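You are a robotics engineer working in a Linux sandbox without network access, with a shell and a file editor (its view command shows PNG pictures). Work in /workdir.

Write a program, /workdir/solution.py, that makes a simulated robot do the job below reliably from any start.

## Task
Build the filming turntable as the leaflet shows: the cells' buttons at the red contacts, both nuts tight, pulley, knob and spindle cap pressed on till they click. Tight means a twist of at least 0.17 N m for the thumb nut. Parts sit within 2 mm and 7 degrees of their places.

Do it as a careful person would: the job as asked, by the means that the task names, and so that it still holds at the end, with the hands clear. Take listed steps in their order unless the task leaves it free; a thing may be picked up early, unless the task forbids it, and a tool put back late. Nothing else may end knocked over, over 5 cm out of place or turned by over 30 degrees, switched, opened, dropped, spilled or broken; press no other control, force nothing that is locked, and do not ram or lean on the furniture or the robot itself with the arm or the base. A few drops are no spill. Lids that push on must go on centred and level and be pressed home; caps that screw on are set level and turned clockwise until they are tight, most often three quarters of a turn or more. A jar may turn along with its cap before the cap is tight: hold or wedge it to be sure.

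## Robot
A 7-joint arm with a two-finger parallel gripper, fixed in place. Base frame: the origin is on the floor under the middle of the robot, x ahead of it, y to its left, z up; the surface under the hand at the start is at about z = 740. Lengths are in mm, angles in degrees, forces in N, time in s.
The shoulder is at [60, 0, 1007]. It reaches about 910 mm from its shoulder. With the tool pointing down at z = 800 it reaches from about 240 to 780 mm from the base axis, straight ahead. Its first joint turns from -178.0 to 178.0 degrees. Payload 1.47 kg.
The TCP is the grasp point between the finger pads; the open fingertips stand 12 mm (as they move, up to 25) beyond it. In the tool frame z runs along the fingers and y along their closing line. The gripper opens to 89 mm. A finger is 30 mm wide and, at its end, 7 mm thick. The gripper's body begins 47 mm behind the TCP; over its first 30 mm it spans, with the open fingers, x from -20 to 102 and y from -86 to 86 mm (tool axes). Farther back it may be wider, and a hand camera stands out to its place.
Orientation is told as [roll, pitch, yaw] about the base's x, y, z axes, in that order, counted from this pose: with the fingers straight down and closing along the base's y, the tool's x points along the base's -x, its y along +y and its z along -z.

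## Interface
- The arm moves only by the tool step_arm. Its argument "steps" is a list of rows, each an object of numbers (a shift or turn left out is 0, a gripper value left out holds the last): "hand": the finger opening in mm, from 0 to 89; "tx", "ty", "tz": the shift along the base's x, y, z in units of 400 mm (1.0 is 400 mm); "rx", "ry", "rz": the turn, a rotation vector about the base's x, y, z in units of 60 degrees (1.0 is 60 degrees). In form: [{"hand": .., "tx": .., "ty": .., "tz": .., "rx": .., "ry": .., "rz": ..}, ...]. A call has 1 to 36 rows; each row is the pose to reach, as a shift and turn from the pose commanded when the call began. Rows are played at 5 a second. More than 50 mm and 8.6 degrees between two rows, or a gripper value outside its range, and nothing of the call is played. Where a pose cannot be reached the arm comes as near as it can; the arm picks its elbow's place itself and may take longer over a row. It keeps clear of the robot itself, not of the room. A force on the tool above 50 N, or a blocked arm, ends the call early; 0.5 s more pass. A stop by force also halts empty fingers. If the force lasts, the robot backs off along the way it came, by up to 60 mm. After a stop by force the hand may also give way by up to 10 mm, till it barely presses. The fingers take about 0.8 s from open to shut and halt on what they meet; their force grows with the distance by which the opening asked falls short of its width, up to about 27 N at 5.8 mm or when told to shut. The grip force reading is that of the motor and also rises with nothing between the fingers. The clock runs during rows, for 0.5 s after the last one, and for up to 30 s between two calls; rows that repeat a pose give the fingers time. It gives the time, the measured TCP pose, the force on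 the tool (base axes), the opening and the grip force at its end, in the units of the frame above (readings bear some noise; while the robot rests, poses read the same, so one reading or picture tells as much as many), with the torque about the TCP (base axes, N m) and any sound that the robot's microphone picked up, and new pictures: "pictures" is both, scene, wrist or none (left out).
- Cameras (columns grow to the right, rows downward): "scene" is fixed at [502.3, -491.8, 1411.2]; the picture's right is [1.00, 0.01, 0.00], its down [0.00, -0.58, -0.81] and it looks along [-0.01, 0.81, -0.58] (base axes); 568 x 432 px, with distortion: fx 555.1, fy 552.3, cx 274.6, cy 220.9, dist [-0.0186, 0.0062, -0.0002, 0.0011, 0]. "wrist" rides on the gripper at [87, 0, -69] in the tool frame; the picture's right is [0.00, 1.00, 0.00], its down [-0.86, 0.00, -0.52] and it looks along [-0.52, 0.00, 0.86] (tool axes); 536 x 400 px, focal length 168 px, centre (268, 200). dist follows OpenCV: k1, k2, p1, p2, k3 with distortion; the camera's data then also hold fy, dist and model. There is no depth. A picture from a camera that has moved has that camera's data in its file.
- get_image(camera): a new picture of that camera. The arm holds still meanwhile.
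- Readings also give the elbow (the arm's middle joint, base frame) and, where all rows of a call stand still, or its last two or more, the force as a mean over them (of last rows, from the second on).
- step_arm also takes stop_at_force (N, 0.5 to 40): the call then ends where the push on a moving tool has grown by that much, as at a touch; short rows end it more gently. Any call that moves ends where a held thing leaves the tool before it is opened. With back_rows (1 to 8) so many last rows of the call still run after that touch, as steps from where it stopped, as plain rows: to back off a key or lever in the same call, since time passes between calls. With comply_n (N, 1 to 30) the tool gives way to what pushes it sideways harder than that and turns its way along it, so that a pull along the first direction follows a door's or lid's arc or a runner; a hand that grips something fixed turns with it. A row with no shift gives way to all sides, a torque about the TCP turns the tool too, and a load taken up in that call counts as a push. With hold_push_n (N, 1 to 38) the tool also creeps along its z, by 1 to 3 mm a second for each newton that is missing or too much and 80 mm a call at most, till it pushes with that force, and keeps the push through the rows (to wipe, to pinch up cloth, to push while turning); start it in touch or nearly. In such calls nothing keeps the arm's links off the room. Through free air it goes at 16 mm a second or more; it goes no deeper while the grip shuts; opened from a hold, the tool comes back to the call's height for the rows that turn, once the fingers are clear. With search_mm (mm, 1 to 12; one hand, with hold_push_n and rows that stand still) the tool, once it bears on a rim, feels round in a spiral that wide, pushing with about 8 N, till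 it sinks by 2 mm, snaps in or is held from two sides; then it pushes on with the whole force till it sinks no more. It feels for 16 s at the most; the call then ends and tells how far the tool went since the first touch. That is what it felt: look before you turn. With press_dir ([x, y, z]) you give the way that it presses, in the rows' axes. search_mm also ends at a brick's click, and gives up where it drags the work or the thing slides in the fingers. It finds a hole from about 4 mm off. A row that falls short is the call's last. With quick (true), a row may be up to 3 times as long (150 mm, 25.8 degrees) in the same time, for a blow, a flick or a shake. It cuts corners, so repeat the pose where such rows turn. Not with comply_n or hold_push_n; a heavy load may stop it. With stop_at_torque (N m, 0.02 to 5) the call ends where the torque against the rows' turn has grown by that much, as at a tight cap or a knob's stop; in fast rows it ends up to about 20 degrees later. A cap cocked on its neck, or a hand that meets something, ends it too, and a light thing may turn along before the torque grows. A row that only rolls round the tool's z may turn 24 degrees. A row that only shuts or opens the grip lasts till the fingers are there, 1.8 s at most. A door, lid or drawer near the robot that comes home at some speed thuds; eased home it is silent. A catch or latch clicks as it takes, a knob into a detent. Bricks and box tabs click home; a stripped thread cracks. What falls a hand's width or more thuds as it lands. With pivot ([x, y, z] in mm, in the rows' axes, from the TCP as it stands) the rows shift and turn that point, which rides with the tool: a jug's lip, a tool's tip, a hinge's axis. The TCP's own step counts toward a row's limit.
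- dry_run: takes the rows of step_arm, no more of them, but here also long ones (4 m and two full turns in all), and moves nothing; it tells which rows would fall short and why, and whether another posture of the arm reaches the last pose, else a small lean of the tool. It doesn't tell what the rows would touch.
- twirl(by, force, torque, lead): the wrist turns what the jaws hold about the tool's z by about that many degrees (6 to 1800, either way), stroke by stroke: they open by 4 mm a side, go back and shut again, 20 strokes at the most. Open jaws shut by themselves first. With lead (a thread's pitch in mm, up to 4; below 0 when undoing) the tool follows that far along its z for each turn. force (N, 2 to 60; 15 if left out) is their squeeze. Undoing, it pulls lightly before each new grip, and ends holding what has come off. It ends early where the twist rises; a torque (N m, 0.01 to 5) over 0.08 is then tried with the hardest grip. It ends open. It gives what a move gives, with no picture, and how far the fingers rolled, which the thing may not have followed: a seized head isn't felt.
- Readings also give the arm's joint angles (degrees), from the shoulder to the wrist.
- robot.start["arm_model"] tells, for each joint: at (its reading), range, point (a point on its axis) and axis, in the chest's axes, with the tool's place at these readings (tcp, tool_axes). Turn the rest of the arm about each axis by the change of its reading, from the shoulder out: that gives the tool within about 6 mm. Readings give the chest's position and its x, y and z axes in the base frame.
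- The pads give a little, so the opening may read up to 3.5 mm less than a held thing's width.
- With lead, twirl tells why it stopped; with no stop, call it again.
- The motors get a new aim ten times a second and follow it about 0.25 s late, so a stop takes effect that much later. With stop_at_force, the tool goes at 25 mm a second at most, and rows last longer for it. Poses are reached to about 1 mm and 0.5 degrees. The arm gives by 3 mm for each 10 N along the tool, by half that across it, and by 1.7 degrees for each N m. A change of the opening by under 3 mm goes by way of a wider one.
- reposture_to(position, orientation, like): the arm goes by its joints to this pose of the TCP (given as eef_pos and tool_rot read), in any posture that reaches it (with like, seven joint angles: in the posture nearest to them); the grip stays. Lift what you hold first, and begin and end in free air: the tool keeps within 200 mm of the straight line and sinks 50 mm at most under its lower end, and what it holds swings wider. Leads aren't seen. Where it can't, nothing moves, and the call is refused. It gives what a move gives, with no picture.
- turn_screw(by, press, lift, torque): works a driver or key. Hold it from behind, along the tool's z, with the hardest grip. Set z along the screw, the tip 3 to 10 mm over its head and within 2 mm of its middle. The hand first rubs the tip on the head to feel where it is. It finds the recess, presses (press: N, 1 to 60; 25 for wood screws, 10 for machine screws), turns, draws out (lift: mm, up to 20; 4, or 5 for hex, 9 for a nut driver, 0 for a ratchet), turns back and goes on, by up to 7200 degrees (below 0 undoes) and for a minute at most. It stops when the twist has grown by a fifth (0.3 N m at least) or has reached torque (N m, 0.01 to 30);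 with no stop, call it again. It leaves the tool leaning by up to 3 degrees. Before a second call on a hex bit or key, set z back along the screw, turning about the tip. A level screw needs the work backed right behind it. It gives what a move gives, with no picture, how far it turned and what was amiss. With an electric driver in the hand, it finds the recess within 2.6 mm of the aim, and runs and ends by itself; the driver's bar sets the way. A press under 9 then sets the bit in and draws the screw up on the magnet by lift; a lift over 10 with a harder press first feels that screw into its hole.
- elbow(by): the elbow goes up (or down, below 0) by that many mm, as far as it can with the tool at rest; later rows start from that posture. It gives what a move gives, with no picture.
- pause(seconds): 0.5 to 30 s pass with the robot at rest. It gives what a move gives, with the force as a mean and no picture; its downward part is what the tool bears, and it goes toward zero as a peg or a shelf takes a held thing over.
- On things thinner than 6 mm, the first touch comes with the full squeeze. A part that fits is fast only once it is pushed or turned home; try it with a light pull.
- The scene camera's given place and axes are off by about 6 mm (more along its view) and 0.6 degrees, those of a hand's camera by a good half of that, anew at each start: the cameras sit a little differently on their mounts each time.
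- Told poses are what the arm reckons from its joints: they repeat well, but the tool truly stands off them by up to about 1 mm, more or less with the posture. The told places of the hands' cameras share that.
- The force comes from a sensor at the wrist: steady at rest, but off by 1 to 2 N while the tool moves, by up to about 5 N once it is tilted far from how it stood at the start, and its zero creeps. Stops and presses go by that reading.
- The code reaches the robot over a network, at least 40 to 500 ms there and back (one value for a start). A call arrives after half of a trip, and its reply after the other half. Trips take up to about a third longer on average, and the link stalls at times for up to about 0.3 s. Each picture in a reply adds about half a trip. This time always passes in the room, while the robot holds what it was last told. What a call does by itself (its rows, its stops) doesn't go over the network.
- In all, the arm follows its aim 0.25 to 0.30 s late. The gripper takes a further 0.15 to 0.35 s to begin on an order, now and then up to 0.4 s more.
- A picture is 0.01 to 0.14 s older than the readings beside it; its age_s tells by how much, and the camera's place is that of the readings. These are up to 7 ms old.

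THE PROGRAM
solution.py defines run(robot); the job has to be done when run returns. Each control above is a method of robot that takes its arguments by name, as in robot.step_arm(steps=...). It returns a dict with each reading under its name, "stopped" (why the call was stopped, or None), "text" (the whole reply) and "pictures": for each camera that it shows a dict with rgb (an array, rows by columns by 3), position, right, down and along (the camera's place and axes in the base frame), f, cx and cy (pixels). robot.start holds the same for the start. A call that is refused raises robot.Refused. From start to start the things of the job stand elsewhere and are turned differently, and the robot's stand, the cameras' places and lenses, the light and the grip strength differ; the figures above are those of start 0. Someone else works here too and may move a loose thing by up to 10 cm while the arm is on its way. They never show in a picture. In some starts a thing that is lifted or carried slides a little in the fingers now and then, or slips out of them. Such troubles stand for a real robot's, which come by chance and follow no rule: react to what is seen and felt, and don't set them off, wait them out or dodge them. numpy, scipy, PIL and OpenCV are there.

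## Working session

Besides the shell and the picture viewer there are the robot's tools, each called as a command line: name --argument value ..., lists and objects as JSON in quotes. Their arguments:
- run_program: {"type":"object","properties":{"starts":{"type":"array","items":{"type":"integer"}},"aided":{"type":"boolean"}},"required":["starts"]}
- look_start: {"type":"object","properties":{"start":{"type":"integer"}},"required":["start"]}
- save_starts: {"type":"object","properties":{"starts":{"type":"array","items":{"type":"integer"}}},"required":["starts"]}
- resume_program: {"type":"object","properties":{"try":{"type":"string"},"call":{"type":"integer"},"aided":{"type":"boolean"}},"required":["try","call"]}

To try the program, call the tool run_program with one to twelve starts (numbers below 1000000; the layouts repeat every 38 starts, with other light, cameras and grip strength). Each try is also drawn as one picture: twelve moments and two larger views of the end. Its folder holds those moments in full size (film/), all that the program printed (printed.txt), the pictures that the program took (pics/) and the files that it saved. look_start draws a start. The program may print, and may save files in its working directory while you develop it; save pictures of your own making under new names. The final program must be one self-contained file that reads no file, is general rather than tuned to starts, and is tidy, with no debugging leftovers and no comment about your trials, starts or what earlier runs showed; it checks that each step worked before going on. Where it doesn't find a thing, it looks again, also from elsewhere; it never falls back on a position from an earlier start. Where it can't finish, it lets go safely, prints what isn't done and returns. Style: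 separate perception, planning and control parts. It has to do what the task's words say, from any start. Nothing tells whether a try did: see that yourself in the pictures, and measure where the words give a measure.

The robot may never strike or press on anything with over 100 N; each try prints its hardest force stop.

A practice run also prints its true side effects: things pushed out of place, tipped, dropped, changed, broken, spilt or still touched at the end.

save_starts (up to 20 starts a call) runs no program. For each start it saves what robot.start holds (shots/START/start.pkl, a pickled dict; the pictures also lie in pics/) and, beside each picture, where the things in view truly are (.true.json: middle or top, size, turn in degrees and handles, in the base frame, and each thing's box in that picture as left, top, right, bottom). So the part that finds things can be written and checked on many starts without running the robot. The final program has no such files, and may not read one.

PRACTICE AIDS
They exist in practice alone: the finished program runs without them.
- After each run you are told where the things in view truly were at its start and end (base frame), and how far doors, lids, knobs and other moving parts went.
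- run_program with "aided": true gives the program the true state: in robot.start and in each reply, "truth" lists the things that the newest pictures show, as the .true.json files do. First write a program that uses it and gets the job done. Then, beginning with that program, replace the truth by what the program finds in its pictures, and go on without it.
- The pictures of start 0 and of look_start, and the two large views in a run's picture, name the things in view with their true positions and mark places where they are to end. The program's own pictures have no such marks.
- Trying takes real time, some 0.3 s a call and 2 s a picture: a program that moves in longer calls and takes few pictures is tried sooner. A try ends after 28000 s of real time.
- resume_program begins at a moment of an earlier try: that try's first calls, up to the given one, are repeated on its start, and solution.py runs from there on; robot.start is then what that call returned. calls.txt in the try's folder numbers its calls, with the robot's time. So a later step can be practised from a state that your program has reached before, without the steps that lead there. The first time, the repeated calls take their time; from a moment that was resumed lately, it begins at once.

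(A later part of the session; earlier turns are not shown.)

```bash
cd /workdir && cat src/g_arm.py; cat src/c_kit.py
```

```text
# ======================================================================================================================
# Control
# ======================================================================================================================

class Arm:
    """Plays poses on the robot and keeps its latest readings. `aim` is the pose that the robot was last told."""

    def __init__(self, robot):
        self.robot = robot
        self.mount, self.casts = np.eye(4), []
        self.sounds = []
        self.read(robot.start)
        self.aim = self.pose
        self.camera = inverse(self.pose) @ told_place(robot.start['pictures']['wrist'])

    def read(self, reply):
        self.reply = reply
        rotation = Rotation.from_euler('xyz', reply['tool_rot'], degrees=True).as_matrix()
        self.pose = frame(rotation @ FINGERS_DOWN[:3, :3], reply['eef_pos'])
        self.width, self.squeeze = reply['gripper_width'], reply['grip_force']
        self.force = np.array(reply['ft_force'])
        self.torque = np.array(reply['torque'])  #DEV
        self.stopped = reply['stopped']
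        self.truth = reply.get('truth') or []  #DEV
        self.calls = getattr(self, 'calls', -1) + 1  #DEV
        self.shots = getattr(self, 'shots', -1) + ('wrist' in (reply.get('pictures') or {}))  #DEV
        self.sounds += re.findall(r'snap|click|pop|crack', ' '.join(re.findall(r'heard:.*', reply['text'])))
        log('    ', reply['time'], 'P%d' % self.shots * ('wrist' in (reply.get('pictures') or {})), self.pose[:3, 3], 'w', self.width, reply['grip_force'], 'F', self.force, 'T', self.torque, 'J', *reply['joint angles'][4:6], (self.stopped or '')[:70], *re.findall(r'(?im)^.*(?:heard|reach|went).*$', reply['text']))  #DEV

    def call(self, control, **arguments):
        try:
            self.read(getattr(self.robot, control)(**arguments))
        except self.robot.Refused as refusal:
            raise Trouble(f'the robot refused a move: {refusal}') from refusal

    def view(self):
        return View(self.reply['pictures']['wrist'], self.pose, self.width, self.mount, self.casts)

    def rows(self, poses, hands):
        rows = []
        for pose, hand in zip(poses, hands if isinstance(hands, list) else [hands] * len(poses)):
            values = np.concatenate([(pose[:3, 3] - self.aim[:3, 3]) / 400, turn_between(self.aim, pose) / 60])
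            rows.append(dict(zip(('tx', 'ty', 'tz', 'rx', 'ry', 'rz'), values.tolist())))
            if hand is not None:
                rows[-1]['hand'] = float(np.clip(hand, 0, OPEN))
        return rows

    def play(self, poses, hands=None, **options):
        """One call of step_arm. Where it did not play out, the aim is worked out from the reading."""
        self.call('step_arm', steps=self.rows(poses, hands), **options)
        if self.stopped and "on the row's line" in self.stopped:
            path = np.array([pose for a, b in zip([self.aim] + poses, poses) for pose in line(a, b, 0.1, 0.3)])
            self.aim = path[np.argmin(norm(path[:, :3, 3] - self.pose[:3, 3])
                                      + 50 * norm(path[:, :3, 0] - self.pose[:3, 0]))]
        elif self.stopped or 'out of reach' in self.reply['text']:
            self.aim = self.pose
        else:
            self.aim = poses[-1]

    def follow(self, poses, hand=None, look=False):
        """Plays any number of poses through free air; returns the view from the last if asked to look."""
        poses = poses + poses[-1:] * 2
        while poses:
            count = 1
            while count < min(len(poses), 36) and norm(turn_between(self.aim, poses[count])) < 160:
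                count += 1
            now, poses = poses[:count], poses[count:]
            self.play(now, hand, **({'pictures': 'wrist'} if look and not poses else {}))
            if self.stopped:
                raise Trouble('the arm was ' + self.stopped)
            miss = norm(self.pose[:3, 3] - now[-1][:3, 3])
            if miss > 25:
                raise Trouble('the arm fell short of a pose')
        if miss > 1.8:
            log('  resync', miss)  #DEV
            self.aim = self.pose
        return self.view() if look else None

    def feel(self, goal, force, step):
        """Goes straight to a pose in rows of that step, unless it is pushed back by that force; says whether it was."""
        poses = line(self.aim, goal, max(step, norm(goal[:3, 3] - self.aim[:3, 3]) / 34))
        self.play(poses + poses[-1:], stop_at_force=force)
        return bool(self.stopped)

    def rise(self, by):
        self.follow(line(self.aim, within_reach(raised(self.aim, by)), 7.0))

    def grip(self, hand, **options):
        self.play([self.aim] * 2, hand, **options)

    def search(self, force, width):
        """Feels round for the way down and pushes on, then takes the push off again."""
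        self.play([self.aim] * 5, hold_push_n=force, search_mm=width, press_dir=[0, 0, -1])
        if not self.stopped:
            self.play(line(self.aim, raised(self.aim, 0.6 * max(self.force[2], 0)), 3.0))
        self.aim = self.pose

    def unwind(self):
        """Turns the last joint away from its ends."""
        self.follow(line(self.aim, self.aim @ turn(Z * -0.3 * self.reply['joint angles'][6])))

    def rolled_over(self):
        """Whether the forearm has rolled over, as it may while the fingers point along it. That shortens the reach."""
        return abs(self.reply['joint angles'][4]) > 90

    def reposture(self, distance, bearing, height):
        """Goes by the joints to a place, with the fingers down and the arm in its usual posture."""
        self.call('reposture_to', position=pose_of(distance, bearing, height)[:3, 3].tolist(),
                  orientation=[0.0, 0.0, float(wrap(bearing + 180))], like=[float(bearing), 0, 0, 115, 0, 65, 0])
        self.aim = self.pose

    def raise_elbow(self):
        """Brings the elbow back over the line from the shoulder to the wrist if it has drifted aside."""
        side = direction(azimuth(apply(self.pose, -Z * WRIST_BACK)) + 90)
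        if abs((self.reply['elbow'] - SHOULDER) @ side) > 70:
            self.call('elbow', by=150)


# ======================================================================================================================
# Drawings: the kit and the hand
# ======================================================================================================================

# Colours as (hue, hue tolerance, saturation at which they count in full); a hue of None is any grey.
GREY, GLINT, SLATE = (None, 0, 0.45), (None, 0, 0.6), (None, 0, 0.8)
RED, ORANGE, WALNUT, WOOD = (3, 12, 0.4), (28, 12, 0.4), (30, 12, 0.3), (38, 12, 0.3)
BRASS, YELLOW, GREEN = (47, 17, 0.22), (53, 12, 0.5), (135, 25, 0.2)
TEAL, BLUE = (182, 18, 0.3), (215, 20, 0.2)


@dataclass(eq=False)
class Kind:
    """The drawing of one kind of thing. Its frame stands in the middle of its underside, z up."""
    name: str
    solids: list
    paint: list                      # (colour, points that show it)
    symmetry: int = 0                # the turn after which it looks the same; 0 for a round thing
    rests: tuple = (0.0,)            # heights over the table at which it is looked for
    least: float = 0.33              # the lowest score at which it is believed

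    def __post_init__(self):
        self.edges = np.concatenate([solid.edges for solid in self.solids])
        self.radius = norm(self.edges[:, 0, :2]).max()
        self.height = self.edges[:, 0, 2].max()

    def outline(self, eye):
        """Points and tangents of the creases and contours that an eye at this place sees."""
        points, tangents, first, second = self.edges.transpose(1, 0, 2)
        faces = ((eye - points) * first).sum(1) > 0, ((eye - points) * second).sum(1) > 0
        shown = (faces[0] != faces[1]) | (faces[0] & ((first * second).sum(1) < 0.8))
        shown[shown] = ~hidden(self.solids, eye, points[shown])
        return points[shown], tangents[shown]


class Sphere(Kind):
    def outline(self, eye):
        middle = Z * self.radius
        sight = unit(eye - middle)
        side = unit(np.cross(sight, (1.0, 0.1, 0.0)))
        spokes = direction(np.arange(24) * 15.0) @ np.array([side, np.cross(sight, side), sight])
        return middle + self.radius * spokes, np.cross(sight, spokes)


def dots(radius, z, x=0.0, y=0.0, count=12):
    return radius * direction(np.arange(count) * 360 / count) + (x, y, z)


def patch(length, width, z, x=0.0, y=0.0):
    grid = np.stack(np.meshgrid(np.linspace(-0.5, 0.5, 5), np.linspace(-0.5, 0.5, 3), 0), -1).reshape(-1, 3)
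    return grid * (length, width, 0) + (x, y, z)


PLATE = 10.0                         # height of the base plate's top
SPINDLE, IDLER_PIN, POCKET, BOARD_SEAT = (-53.0, 0.0), (-10.6, 0.0), (9.65, 0.0), (80.0, -38.0)
CUPS = [(SPINDLE[0] + a * 38.9, b * 38.9) for a in (-1, 1) for b in (-1, 1)]
STUDS = [(30.0, 34.7), (118.0, 34.7)]
BAYS = [(74.0, 20.1), (74.0, 49.4)]
STANDOFFS = [(BOARD_SEAT[0] + a * 24, BOARD_SEAT[1] + b * 13) for a, b in ((-1, 1), (1, -1), (-1, -1), (1, 1))]
ALONG_X = shift(0, 0, 9) @ turn(Y * 90)

FITTINGS = ([disc(9, 0, 8, *SPINDLE), disc(3.8, 8, 56, *SPINDLE), disc(6, 0, 17, *IDLER_PIN),
             disc(2.3, 17, 32.5, *IDLER_PIN), disc(15.3, 0, 5, *POCKET, flats=12.5), ring(13.1, 5, *POCKET, flats=10.2)]
            + [solid for at in CUPS for solid in (disc(11.7, 0, 24.3, *at), ring(8.65, 24.3, *at))]
            + [solid for at in STUDS for solid in (disc(5.6, 0, 25, *at), disc(2.6, 25, 37, *at))]
            + [disc(3.75, 0, 7.7, *at) for at in STANDOFFS] + [disc(1.3, 7.7, 14.6, *at) for at in STANDOFFS[:2]]
            + [block(1.8, 12, 0, 17.4, x, y) for x in (39.6, 108.3) for _, y in BAYS]
            + [block(6, 3, 0, 13, x, y + side) for x in (50, 98) for _, y in BAYS for side in (-10.8, 10.8)])
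BASE = Kind('base', [block(259, 143.5, 0, PLATE - 0.3, corner=7, spacing=6)]
            + [solid.placed(shift(z=PLATE)) for solid in FITTINGS], [(SLATE, patch(200, 110, PLATE))], 360)

TRAY = Kind('tray', [block(170, 200, 0, 8, spacing=4)] + [block(5.5, 26, 8, 17, x, 10) for x in (-15, 15)]
            + [block(8, 43, 8, 17, x, 68.5, spacing=8) for x in (-28, 28)]
            + [block(20, 2, 8, 13, x, y) for x in (-60, -24, 24, 60) for y in (-51, -29)]
            + [solid for x in (-60, -20, 20, 60) for solid in (disc(8.3, 8, 15, x, -80), ring(5.8, 15, x, -80))],
            [(WOOD, np.vstack([patch(150, 10, 8, y=-14), patch(150, 4, 8, y=-94)]))], 360)

LEAFLET_LEAN = turn(X * 62)
LEAFLET = Kind('leaflet', [block(420, 300, -2, 0, y=150, spacing=8).placed(LEAFLET_LEAN)],
               [(GREY, patch(20, 4, 0, y=-8))], 180)

# Things of other work that stand beside the tray.
BYSTANDERS = (Kind('box of bits', [block(66, 42, 0, 19.5)], [(RED, patch(58, 36, 19.5))], 180, least=0.5),
              Kind('torch box', [block(97, 32, 0, 24.5)], [(BLUE, patch(90, 27, 24.5))], 180, least=0.5),
              Kind('wax tin', [disc(23, 0, 19.5)], [(GREEN, dots(18, 19.5))], least=0.5))

CELL = Kind('cell', [solid.placed(ALONG_X)
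                     for solid in (disc(9, -32.3, 30.7), disc(9.05, 17, 26.7), disc(3, 30.7, 32.5))],
            [(TEAL, patch(40, 6, 17.8, x=-8)), (GREY, patch(4, 6, 17.8, x=21.5))], 360, (8.0, 0.0))
COVER = Kind('cover', [block(106, 54, 0, 4, corner=6), ring(3.2, 4, -44), ring(3.2, 4, 44)],
             [(YELLOW, patch(70, 42, 4))], 180, (17.0, 0.0))
NUT = Kind('thumb nut', [disc(7, 0, 4), disc(12.5, 4, 12), ring(3.4, 12)], [(BRASS, dots(8.5, 12))], least=0.3)
BEARING = Kind('thrust bearing', [disc(14, 0, 9), ring(4.5, 9)], [(GREY, dots(9.5, 9))], least=0.55)
BOARD = Kind('control board',
             [block(58, 36, 0, 1.8, corner=2), ring(1.9, 1.8, -24, 13), ring(1.9, 1.8, 24, -13),
              block(17, 17, 1.8, 11.5), disc(2.9, 11.5, 22), disc(3.1, 1.8, 9, -18, 1),
              block(10.5, 10.5, 1.8, 3.3, 18.6, 7), block(10.4, 8, 1.8, 5.7, -18.5, -13.5)],
             [(GREEN, np.vstack([patch(30, 3, 1.8, 0, 14), patch(20, 2, 1.8, 8, -15)])), (BLUE, dots(1.2, 9, -18, 1)),
              (GREY, np.vstack([dots(6, 11.5), dots(2.5, 3.3, 18.6, 7)]))], 360, (0.0, 8.0))
MOTOR_FLAT = 9.3
MOTOR = Kind('motor', [prism(12.5 * direction(np.ravel(np.linspace(43, 137, 5) + [[0], [180]]))[:, :2], 0, 15.3),
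                       block(2, 2, 15.3, 25, spacing=3)], [(GREY, dots(6, 15.3))], 180, least=0.38)
KNOB = Kind('knob', [disc(10.8, 0, 15)], [(RED, dots(6, 15))])
PULLEY = Kind('pulley', [disc(6, 0, 12)], [(BRASS, dots(2.5, 12))])
DRIVE = Kind('drive wheel', [disc(28, 0, 8), ring(25, 8), disc(12, 8, 17), ring(4.5, 17)],
             [(BLUE, np.vstack([dots(20, 8), dots(8, 17)]))])
IDLER = Kind('idler wheel', [disc(14, 0, 9), ring(11.4, 9), disc(7, 9, 14), ring(3, 14)],
             [(ORANGE, np.vstack([dots(9.3, 9), dots(5, 14)]))])
BALL = Sphere('ball', [disc(5.5, 0, 16), disc(8, 4, 12)], [(GLINT, dots(1, 12))], 0, (0.0, 8.0, 13.0), 0.22)
PLATTER = Kind('platter', [disc(70, 0, 4, spacing=4), disc(17, 4, 15), ring(4.5, 15)],
               [(GREY, np.vstack([dots(45, 4), dots(10, 15)]))])
CAP = Kind('spindle cap', [disc(9, 0, 12)], [(GREY, dots(4.5, 12))], least=0.53)
RISER = Kind('riser', [disc(27, 0, 34)], [(WALNUT, dots(17, 34))])

KIT = {CELL: 2, COVER: 1, NUT: 2, BEARING: 1, BOARD: 1, MOTOR: 1, KNOB: 1, PULLEY: 1, DRIVE: 1, IDLER: 1, BALL: 4,
       PLATTER: 1, CAP: 1, RISER: 1}

# Squat parts may come to lie any way up when they fall. Some show which is their underside only by a bore.
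TUMBLING = (NUT, MOTOR, IDLER, KNOB, PULLEY, CAP, RISER)
BORES = {kind: Kind('bore', [ring(radius, 0).placed(turn(X * 180))], kind.paint)
         for kind, radius in ((KNOB, 3.2), (PULLEY, 1.5), (CAP, 4.2), (RISER, 17.5))}

OPEN = 89.0


def fingertip(width):
    """How far the fingertips stand beyond the TCP at this opening."""
    return float(np.interp(width, (4, 15, 30, 50, 70, 80, 89), (24.6, 24.9, 24.5, 22.5, 18.3, 15.4, 12.2)))


def finger_boxes(width):
    """The fingers' blades, ribs, knuckles and links as (low corner, high corner) in the tool frame."""
    tip, pad = fingertip(width), width / 2
    one = [((-15, pad, tip - 38), (15, pad + 6.5, tip)), ((-8, pad, tip - 38), (8, pad + 11.5, tip - 12)),
           ((-16, pad, tip - 54), (16, pad + 20, tip - 38)), ((-17, pad - 4, tip - 72), (17, pad + 36, tip - 52))]
    return np.array(one + [((a[0], -b[1], a[2]), (b[0], -a[1], b[2])) for a, b in one], float)


def skin(boxes, spacing):
    """Points all over the faces of some boxes."""
    points = []
    for low, high in np.array(boxes, float):
        axes = [np.linspace(a, b, int(np.ceil((b - a) / spacing)) + 1) for a, b in zip(low, high)]
        grid = np.stack(np.meshgrid(*axes), -1).reshape(-1, 3)
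        points.append(grid[((grid == low) | (grid == high)).any(1)])
    return np.concatenate(points)


def finger_points(width):
    boxes = finger_boxes(width)
    points = np.concatenate([skin(boxes[[0, 1, 4, 5]], 3.4), skin(boxes[[2, 6]], 5.5)])
    return points[points[:, 2] > fingertip(width) - 44]


def body_points(width):
    """The hand behind its fingers, the camera and the wrist, all drawn a little too large."""
    links = width / 2 + 44
    return np.concatenate([skin([((-20, -links, -80), (20, links, fingertip(width) - 52))], 14),
                           skin([((-24, -55, -85), (107, 55, -44))], 16),
                           skin([((-62, -68, -150), (112, 68, -85)), ((-58, -58, -300), (58, 58, -150))], 35)])


@dataclass
class Hold:
    """Where the pads may close on a kind: a band up its z axis, of that width along the given directions."""
    low: float
    high: float
    width: float
    yaws: tuple = (0,)
    slide: tuple = (0, -5, 5, -9, 9)  # where along the pads the band may lie
    rolls: tuple = (0,)               # how far the closing line may slope
    least: float = 3.5                # the shortest length of the band that the pads must cover
    pitches: tuple = (0, -8, 8, -16, 16, -24, 24, -32, 32, -40, 40)
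    along: tuple = (0,)               # where along its x axis the band may stand


HOLDS = {
    CELL: [Hold(6.5, 11.5, 18, (0, 180), (0, -4, 4), least=3.2, pitches=(0, -4, 4, -8, 8)),
           Hold(6.5, 11.5, 18, (0, 180), (0, -9, 9), least=3.2, pitches=(0, -8, 8, 20), along=(0, -12, 12, -20, 20))],
    COVER: [Hold(0, 4, 54, (0, 180), (0, -10, 10), (0, -4, 4, -7, 7, -10, 10), 2.5),
            Hold(0, 4, 54, (0, 180), (0,), least=2.0, pitches=(0,), along=(0, -10, 10, -20, 20))],
    NUT: [Hold(4, 12, 25)],
    BEARING: [Hold(0, 9, 28)],
    BOARD: [Hold(2, 11.5, 17, (0, 90, 180, 270), (0, -4, 4)),
            Hold(12, 21, 5.8, tuple(range(0, 360, 30)), (0, -6, 6, -9.5, 9.5), least=4.5,
                 pitches=(0, *range(8, 57, 8)))],
    MOTOR: [Hold(0, 15, 24.8), Hold(0, 15, 2 * MOTOR_FLAT, (90,)), Hold(0, 15, 24.8, (-30, -15, 15, 30))],
    KNOB: [Hold(0, 14, 22)],
    PULLEY: [Hold(0, 12, 12)],
    DRIVE: [Hold(8, 17, 24), Hold(0, 8, 56)],
    IDLER: [Hold(0, 9, 28), Hold(9, 14, 14, least=3)],
    BALL: [Hold(4.5, 11.5, 16, slide=(0, -4, 4, -8, 8, -10.5, 10.5), least=6.4, pitches=(0,)),
           Hold(6, 10, 16, slide=(-9, 9, -11, 11), pitches=(0,))],
    PLATTER: [Hold(4, 15, 34)],
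    CAP: [Hold(0, 12, 18)],
    RISER: [Hold(10, 34, 54)],
}


@dataclass(eq=False)
class Seat:
    """Where a kind belongs, in the base's frame, and how far above that it can first touch something."""
    kind: Kind
    pose: np.ndarray
    entry: float


def seats(kind, places, height, entry):
    return [Seat(kind, shift(*at, PLATE + height), entry) for at in places]


# The leaflet's steps, in its order.
STEPS = [seats(CELL, BAYS, 4, 14), seats(COVER, [(74, 34.7)], 25, 12), seats(NUT, STUDS, 29, 8.8),
         seats(BEARING, [SPINDLE], 8, 48.5), seats(BOARD, [BOARD_SEAT], 8, 7), seats(MOTOR, [POCKET], 0, 4.8),
         seats(KNOB, [BOARD_SEAT], 21, 9), seats(PULLEY, [POCKET], 17, 8.5),
         seats(DRIVE, [SPINDLE], 17, 39.5), seats(IDLER, [IDLER_PIN], 17, 15.5), seats(BALL, CUPS, 18, 7),
         seats(PLATTER, [SPINDLE], 33.5, 23), seats(CAP, [SPINDLE], 49, 7.5), seats(RISER, [SPINDLE], 38.5, 23)]
SEATS = sum(STEPS, [])
SNAPPING = (CELL, KNOB, PULLEY, CAP)
# Parts that would swing in the fingers while they feel for their seats try these shifts one by one instead.
PECKS = {CELL: [X * by for by in (1.3, -1.3, 2.6, -2.6)], MOTOR: [direction(180 + 120.0 * k) * 0.9 for k in range(3)],
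         BOARD: [direction(60.0 * k + turned) * by for by, turned in ((0.9, 0), (1.7, 30)) for k in range(6)]}
SIDESTEPS = {MOTOR: -2.0 * X}        # how far off its seat a part comes down, to pass the cover's edge
BALL_FALL = 4.0                      # the fingers do not fit into a cup, so a ball is let go this far above its seat
NUT_LEAD, NUT_TRAVEL = 1.0, 6.1      # per turn, and from the thread's start to the cover
```

```bash
cd /workdir && cat tmp/v9.py; cat tmp/v7.py; cat mk.sh final.sh exp.py; cat src/a_zdev.py; ls runs/034_start91827 runs/034_start91827/film; ls runs/034_start91827/pics | head -100 | tr '\n' ' '
```

```text
import sys,glob,cv2,numpy as np
run=sys.argv[1]; ks=list(map(int,sys.argv[2:]))
P=sorted(glob.glob(f'runs/{run}/pics/*_wrist.png'),key=lambda p:(len(p),p))
ims=[cv2.imread(P[k]) for k in ks]
for im,k in zip(ims,ks): cv2.putText(im,'P%d'%k,(5,18),0,.5,(0,255,255),1)
while len(ims)%2: ims.append(ims[0]*0)
cv2.imwrite('tmp/o.png',np.vstack([np.hstack(ims[i:i+2]) for i in range(0,len(ims),2)]))
import sys; sys.path.insert(0,'.')
from tmp.c1 import *
def crops(items,half,n=240,cols=6,gain=1.0):
    ims=[]
    for run,at,ps in items:
        st=pickle.load(open(sorted(glob.glob(f'runs/{run}/state*.pkl'))[-1],'rb')); paths=sorted(glob.glob(f'runs/{run}/pics/*_wrist.png'),key=lambda p:(len(p),p))
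        for k in ps:
            v=pic_view(paths[k],st['mount']); im=zoom(v,np.array(at,float),half,n,gain=gain); cv2.putText(im,'%s P%d'%(run[9:],k),(5,18),0,.5,(0,255,255),1); ims.append(im)
    cv2.imwrite('tmp/o.png',grid(ims,min(cols,len(ims))))
if __name__=='__main__': crops(eval(sys.argv[1]),*map(eval,sys.argv[2:]))
#!/bin/bash
cd /workdir; cat src/[a-z]_*.py > lib.py; cp lib.py solution.py
#!/bin/bash
cd /workdir; ./mk.sh; grep -v '#DEV' lib.py > final.py; python -m py_compile final.py && cp final.py solution.py
"""usage: exp.py RUN STATE script  -> solution.py = lib + restore(robot) + script"""
import sys,base64,subprocess
subprocess.run('./mk.sh')
run,state,script=sys.argv[1:4]
blob=base64.b64encode(open(f'runs/{run}/state{int(state):02d}.pkl','rb').read()).decode()
lib=open('lib.py').read()
open('solution.py','w').write(lib+f'''

import base64
ST=pickle.loads(base64.b64decode("{blob}"))
'''+open('tmp/restore.py').read()+open(script).read())
import pickle  #DEV
np.set_printoptions(precision=2, suppress=True, linewidth=200)  #DEV
LOG = open('log.txt', 'a')  #DEV
def log(*a): print(*[round(float(x), 2) if isinstance(x, (float, np.floating)) else x for x in a], file=LOG, flush=True)  #DEV
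def dump(b): pickle.dump(dict(table=b.bench.table, mount=b.arm.mount, base=b.bench.base.pose, fixtures=[(t.kind.name, t.pose, t.score) for t in b.bench.fixtures], loose=[(t.kind.name, t.pose, t.score) for t in b.bench.loose], filled=[[k for k, s in enumerate(SEATS) if s is f][0] for f in b.bench.filled], ground=b.bench.ground, time=b.arm.reply['time']), open('state%02d.pkl' % len(b.bench.filled), 'wb'))  #DEV
def truth_of(arm, name, pose):  #DEV
    for t in arm.truth:  #DEV
        if name.split()[-1] in t['name'] and norm(np.array(t['centre']) - pose[:3, 3]) < 45: log('  TRUTH', t['name'], apply(inverse(pose), t['centre']), 'yaw', round(wrap(t['yaw'] - yaw_of(pose))), 'tilt', t['tilt'])  #DEV
runs/034_start91827:
calls.txt
film
film.png
pics
printed.txt
solution.py

runs/034_start91827/film:
00_0s.png
01_28s.png
02_61s.png
03_118s.png
04_149s.png
05_188s.png
06_225s.png
07_279s.png
08_365s.png
09_481s.png
10_573s.png
11_704s.png
000_scene.json 000_scene.png 000_wrist.json 000_wrist.png 002_wrist.json 002_wrist.png 004_wrist.json 004_wrist.png 006_wrist.json 006_wrist.png 007_wrist.json 007_wrist.png 010_wrist.json 010_wrist.png 013_wrist.json 013_wrist.png 015_wrist.json 015_wrist.png 017_wrist.json 017_wrist.png 021_wrist.json 021_wrist.png 023_wrist.json 023_wrist.png 024_wrist.json 024_wrist.png 025_wrist.json 025_wrist.png 027_wrist.json 027_wrist.png 028_wrist.json 028_wrist.png 029_wrist.json 029_wrist.png 031_wrist.json 031_wrist.png 032_wrist.json 032_wrist.png 033_wrist.json 033_wrist.png 035_wrist.json 035_wrist.png 037_wrist.json 037_wrist.png 038_wrist.json 038_wrist.png 042_wrist.json 042_wrist.png 045_wrist.json 045_wrist.png 054_wrist.json 054_wrist.png 056_wrist.json 056_wrist.png 057_wrist.json 057_wrist.png 058_wrist.json 058_wrist.png 060_wrist.json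 060_wrist.png 064_wrist.json 064_wrist.png 066_wrist.json 066_wrist.png 075_wrist.json 075_wrist.png 076_wrist.json 076_wrist.png 077_wrist.json 077_wrist.png 079_wrist.json 079_wrist.png 080_wrist.json 080_wrist.png 084_wrist.json 084_wrist.png 086_wrist.json 086_wrist.png 093_wrist.json 093_wrist.png 095_wrist.json 095_wrist.png 096_wrist.json 096_wrist.png 097_wrist.json 097_wrist.png 098_wrist.json 098_wrist.png 102_wrist.json 102_wrist.png 104_wrist.json 104_wrist.png 116_wrist.json 116_wrist.png 117_wrist.json 117_wrist.png 118_wrist.json 118_wrist.png 120_wrist.json 120_wrist.png 
```

View /workdir/runs/034_start91827/film.png

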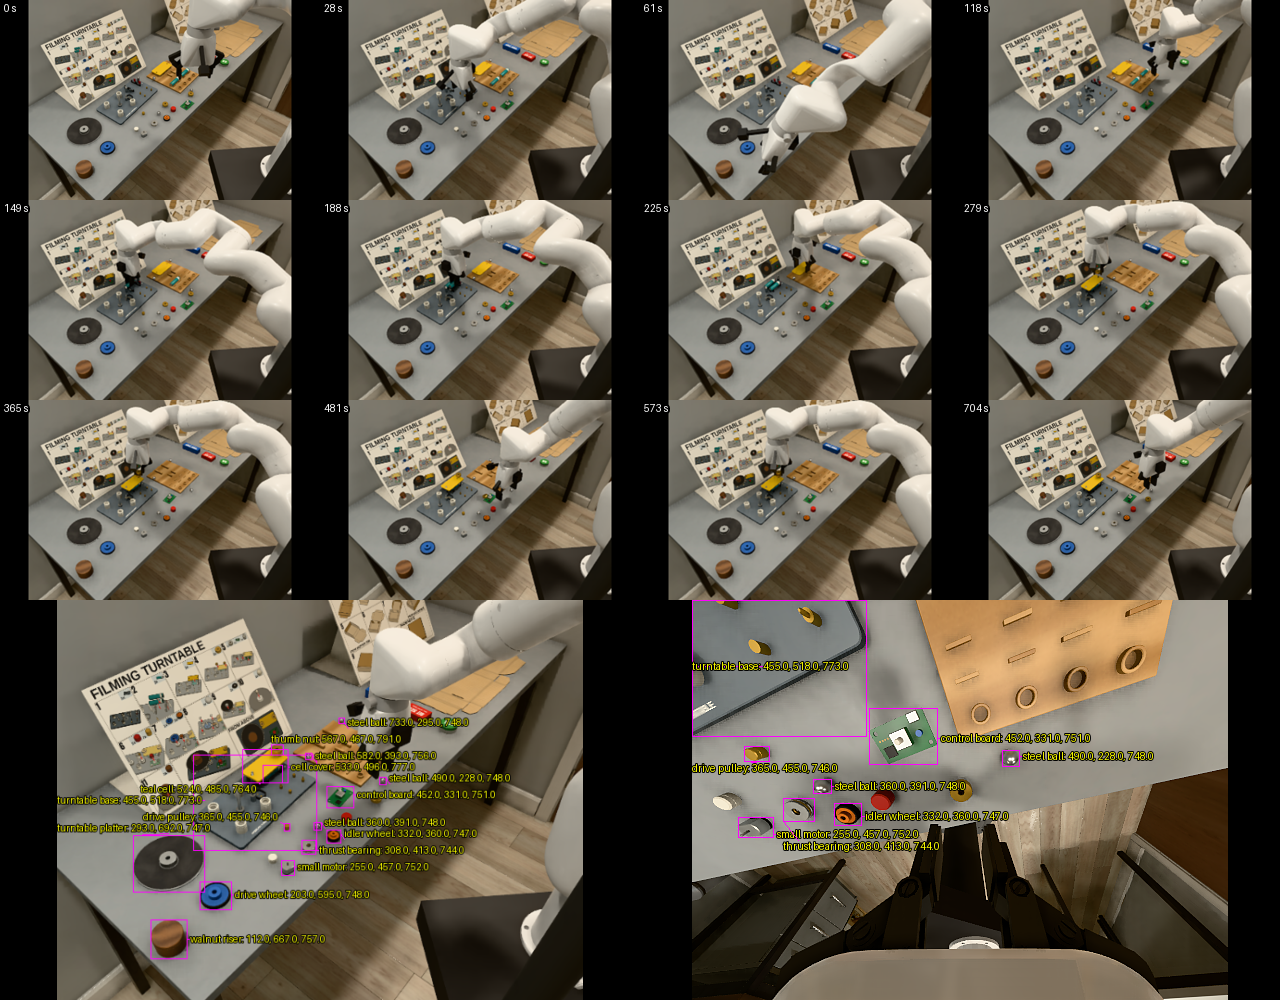

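```bash
cd /workdir && ls runs/034_start91827/pics/*_wrist.png | awk -F/ '{print NR-1":"$NF}' | tr '\n' ' '; echo; sed -n 60,112p runs/034_start91827/calls.txt | tr '\n' ';'
```

```text
0:000_wrist.png 1:002_wrist.png 2:004_wrist.png 3:006_wrist.png 4:007_wrist.png 5:010_wrist.png 6:013_wrist.png 7:015_wrist.png 8:017_wrist.png 9:021_wrist.png 10:023_wrist.png 11:024_wrist.png 12:025_wrist.png 13:027_wrist.png 14:028_wrist.png 15:029_wrist.png 16:031_wrist.png 17:032_wrist.png 18:033_wrist.png 19:035_wrist.png 20:037_wrist.png 21:038_wrist.png 22:042_wrist.png 23:045_wrist.png 24:054_wrist.png 25:056_wrist.png 26:057_wrist.png 27:058_wrist.png 28:060_wrist.png 29:064_wrist.png 30:066_wrist.png 31:075_wrist.png 32:076_wrist.png 33:077_wrist.png 34:079_wrist.png 35:080_wrist.png 36:084_wrist.png 37:086_wrist.png 38:093_wrist.png 39:095_wrist.png 40:096_wrist.png 41:097_wrist.png 42:098_wrist.png 43:102_wrist.png 44:104_wrist.png 45:116_wrist.png 46:117_wrist.png 47:118_wrist.png 48:120_wrist.png 49:121_wrist.png 50:122_wrist.png 51:123_wrist.png 52:127_wrist.png 53:130_wrist.png 54:140_wrist.png 55:144_wrist.png 56:145_wrist.png 57:146_wrist.png 58:147_wrist.png 59:149_wrist.png 60:153_wrist.png 61:154_wrist.png 62:155_wrist.png 63:156_wrist.png 64:157_wrist.png 65:159_wrist.png 66:160_wrist.png 67:161_wrist.png 68:162_wrist.png 69:163_wrist.png 70:164_wrist.png 71:165_wrist.png 72:166_wrist.png 73:168_wrist.png 74:169_wrist.png 75:172_wrist.png 76:174_wrist.png 77:177_wrist.png 78:182_wrist.png 79:183_wrist.png 80:184_wrist.png 81:185_wrist.png 82:186_wrist.png 83:190_wrist.png 84:192_wrist.png 85:201_wrist.png 86:207_wrist.png 87:208_wrist.png 88:209_wrist.png 89:210_wrist.png 90:211_wrist.png 91:214_wrist.png 92:216_wrist.png 93:226_wrist.png 
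60 221.6 s step_arm;61 224.9 s step_arm;62 226.9 s step_arm;63 228.8 s step_arm;64 232.5 s step_arm;65 235.1 s step_arm;66 237.7 s step_arm;67 245.0 s step_arm;68 247.0 s step_arm;69 249.1 s step_arm;70 251.2 s step_arm;71 255.5 s step_arm;72 258.9 s step_arm;73 261.0 s step_arm;74 264.5 s step_arm;75 266.5 s step_arm;76 270.0 s step_arm;77 271.5 s step_arm;78 273.4 s step_arm;79 278.9 s step_arm;80 281.3 s step_arm;81 283.8 s step_arm;82 291.2 s step_arm;83 292.9 s step_arm;84 294.2 s step_arm;85 295.4 s step_arm;86 297.6 s step_arm;87 299.4 s step_arm;88 301.5 s step_arm;89 304.6 s step_arm;90 307.0 s step_arm;91 313.5 s step_arm;92 315.9 s step_arm;93 319.6 s step_arm;94 321.7 s step_arm;95 327.3 s step_arm;96 329.2 s step_arm;97 332.5 s step_arm;98 334.0 s step_arm;99 335.9 s step_arm;100 341.6 s step_arm;101 343.7 s step_arm;102 346.3 s step_arm;103 347.9 s step_arm;104 365.2 s step_arm;105 366.4 s step_arm;106 381.9 s step_arm;107 383.3 s step_arm;108 385.8 s step_arm;109 391.3 s step_arm;110 393.3 s step_arm;111 394.8 s step_arm;112 396.9 s step_arm;
```

```bash
cd /workdir && ./mk.sh && echo "
STEPS[:] = STEPS[:3]
" >> solution.py && tail -5 solution.py
```

```text
        print(f'Stopped, as {trouble}. Not fitted:', ', '.join(left))
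    builder.withdraw()

STEPS[:] = STEPS[:3]
```

run_program --starts '[91827,48210,7413]' --aided true

```text
start 91827: the program ran to its end; ended at 784 s after 211 calls; force stops 0; side effects: none; picture: runs/035_start91827/film.png
truly, at the start (base frame, mm): turntable base middle [455.0, 519.0, 773.0], turned -40.0 degrees; small motor middle [255.0, 457.0, 752.0], turned 34.0 degrees; idler wheel middle [332.0, 360.0, 747.0], turned -148.0 degrees; thrust bearing middle [308.0, 413.0, 744.0], turned -157.0 degrees; drive wheel middle [203.0, 595.0, 748.0], turned -130.0 degrees; steel ball middle [582.0, 393.0, 756.0], turned 37.0 degrees; steel ball middle [360.0, 391.0, 748.0], turned -54.0 degrees; steel ball middle [490.0, 228.0, 748.0], turned 108.0 degrees; cell cover middle [654.0, 349.0, 759.0], turned -42.0 degrees; control board middle [405.0, 261.0, 751.0], turned 134.0 degrees; turntable platter middle [293.0, 692.0, 747.0], turned -43.0 degrees; walnut riser middle [112.0, 667.0, 757.0], turned -49.0 degrees; drive pulley middle [365.0, 455.0, 746.0], turned -133.0 degrees; teal cell middle [550.0, 296.0, 757.0], turned -42.0 degrees; teal cell middle [612.0, 240.0, 757.0], turned -42.0 degrees; thumb nut middle [409.0, 358.0, 746.0], turned 49.0 degrees
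truly, at the end (base frame, mm): turntable base middle [455.0, 519.0, 773.0], turned -40.0 degrees; small motor middle [255.0, 457.0, 752.0], turned 34.0 degrees; idler wheel middle [332.0, 360.0, 747.0], turned -148.0 degrees; thrust bearing middle [308.0, 413.0, 744.0], turned -157.0 degrees; drive wheel middle [203.0, 595.0, 748.0], turned -130.0 degrees; steel ball middle [582.0, 393.0, 756.0], turned 37.0 degrees; steel ball middle [360.0, 391.0, 748.0], turned -54.0 degrees; steel ball middle [490.0, 228.0, 748.0], turned 108.0 degrees; cell cover middle [535.0, 498.0, 777.0], turned -40.0 degrees; control board middle [405.0, 261.0, 751.0], turned 134.0 degrees; turntable platter middle [293.0, 692.0, 747.0], turned -43.0 degrees; walnut riser middle [112.0, 667.0, 757.0], turned -49.0 degrees; drive pulley middle [365.0, 455.0, 746.0], turned -133.0 degrees; teal cell middle [525.0, 486.0, 764.0], turned -40.0 degrees; thumb nut middle [568.0, 469.0, 791.0], turned -114.0 degrees; thumb nut middle [451.0, 352.0, 746.0], turned 90.0 degrees
Trying again: the thumb nut does not take its thread
Trying again: the thumb nut does not go home
Trying again: the thumb nut does not go home
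Trying again: the thumb nut does not go home
Trying again: the thumb nut does not go home
Trying again: the thumb nut does not go home
Stopped, as the attempts are used up. Not fitted: thumb nut, thumb nut, thrust bearing, control board, motor, knob, pulley, drive wheel, idler wheel, ball, ball, ball, ball, platter, spindle cap, riser

start 48210: the program ran to its end; ended at 574 s after 176 calls; force stops 0; side effects: none; picture: runs/035_start48210/film.png
truly, at the start (base frame, mm): turntable base middle [569.0, 428.0, 773.0], turned -50.0 degrees; small motor middle [615.0, 102.0, 752.0], turned -171.0 degrees; idler wheel middle [246.0, 538.0, 747.0], turned -44.0 degrees; thrust bearing middle [338.0, 403.0, 744.0], turned -102.0 degrees; drive wheel middle [285.0, 482.0, 748.0], turned 65.0 degrees; steel ball middle [658.0, 58.0, 748.0], turned 154.0 degrees; steel ball middle [712.0, 305.0, 756.0], turned -32.0 degrees; steel ball middle [619.0, 202.0, 748.0], turned 127.0 degrees; steel ball middle [676.0, 160.0, 748.0], turned 1.0 degrees; cell cover middle [808.0, 285.0, 759.0], turned -45.0 degrees; control board middle [764.0, 58.0, 751.0], turned -128.0 degrees; turntable platter middle [438.0, 710.0, 747.0], turned -3.0 degrees; walnut riser middle [336.0, 565.0, 757.0], turned 6.0 degrees; drive pulley middle [401.0, 340.0, 746.0], turned 69.0 degrees; teal cell middle [702.0, 238.0, 757.0], turned -45.0 degrees; teal cell middle [761.0, 179.0, 757.0], turned -45.0 degrees
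truly, at the end (base frame, mm): turntable base middle [568.0, 428.0, 773.0], turned -50.0 degrees; small motor middle [615.0, 102.0, 752.0], turned -171.0 degrees; idler wheel middle [246.0, 538.0, 747.0], turned -44.0 degrees; thrust bearing middle [338.0, 403.0, 744.0], turned -102.0 degrees; drive wheel middle [285.0, 482.0, 748.0], turned 65.0 degrees; steel ball middle [658.0, 58.0, 748.0], turned 154.0 degrees; steel ball middle [712.0, 305.0, 756.0], turned -32.0 degrees; steel ball middle [619.0, 202.0, 748.0], turned 127.0 degrees; steel ball middle [676.0, 160.0, 748.0], turned 1.0 degrees; cell cover middle [643.0, 394.0, 777.0], turned -50.0 degrees; control board middle [764.0, 58.0, 751.0], turned -128.0 degrees; turntable platter middle [438.0, 710.0, 747.0], turned -3.0 degrees; walnut riser middle [336.0, 565.0, 757.0], turned 6.0 degrees; drive pulley middle [401.0, 340.0, 746.0], turned 69.0 degrees; thumb nut middle [671.0, 361.0, 785.0], turned 1.0 degrees; thumb nut middle [614.0, 428.0, 785.0], turned 167.0 degrees
All parts of the turntable are fitted.

start 7413: the program ran to its end; ended at 701 s after 225 calls; force stops 0; side effects: none; picture: runs/035_start7413/film.png
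truly, at the start (base frame, mm): turntable base middle [435.0, 529.0, 773.0], turned -45.0 degrees; small motor middle [231.0, 564.0, 752.0], turned -71.0 degrees; idler wheel middle [101.0, 757.0, 747.0], turned 66.0 degrees; thrust bearing middle [328.0, 360.0, 744.0], turned 129.0 degrees; drive wheel middle [154.0, 612.0, 748.0], turned -98.0 degrees; steel ball middle [233.0, 436.0, 748.0], turned 92.0 degrees; steel ball middle [303.0, 494.0, 748.0], turned -47.0 degrees; steel ball middle [723.0, 375.0, 748.0], turned -81.0 degrees; steel ball middle [576.0, 177.0, 748.0], turned -103.0 degrees; cell cover middle [632.0, 391.0, 759.0], turned -45.0 degrees; control board middle [390.0, 334.0, 751.0], turned -144.0 degrees; turntable platter middle [231.0, 726.0, 747.0], turned -41.0 degrees; walnut riser middle [59.0, 680.0, 757.0], turned -45.0 degrees; drive pulley middle [316.0, 449.0, 746.0], turned 74.0 degrees; teal cell middle [525.0, 344.0, 757.0], turned -45.0 degrees; teal cell middle [585.0, 285.0, 757.0], turned -45.0 degrees
truly, at the end (base frame, mm): turntable base middle [434.0, 529.0, 773.0], turned -45.0 degrees; small motor middle [231.0, 564.0, 752.0], turned -71.0 degrees; idler wheel middle [101.0, 757.0, 747.0], turned 66.0 degrees; thrust bearing middle [328.0, 360.0, 744.0], turned 129.0 degrees; drive wheel middle [154.0, 612.0, 748.0], turned -98.0 degrees; steel ball middle [233.0, 436.0, 748.0], turned 92.0 degrees; steel ball middle [303.0, 494.0, 748.0], turned -47.0 degrees; steel ball middle [723.0, 375.0, 748.0], turned -81.0 degrees; steel ball middle [576.0, 177.0, 748.0], turned -103.0 degrees; cell cover middle [511.0, 500.0, 777.0], turned 135.0 degrees; control board middle [390.0, 334.0, 751.0], turned -144.0 degrees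; turntable platter middle [231.0, 726.0, 747.0], turned -41.0 degrees; walnut riser middle [59.0, 680.0, 757.0], turned -45.0 degrees; drive pulley middle [316.0, 449.0, 746.0], turned 74.0 degrees; teal cell middle [500.0, 490.0, 763.0], turned -45.0 degrees; thumb nut middle [480.0, 532.0, 786.0], turned 131.0 degrees
All parts of the turntable are fitted.
```

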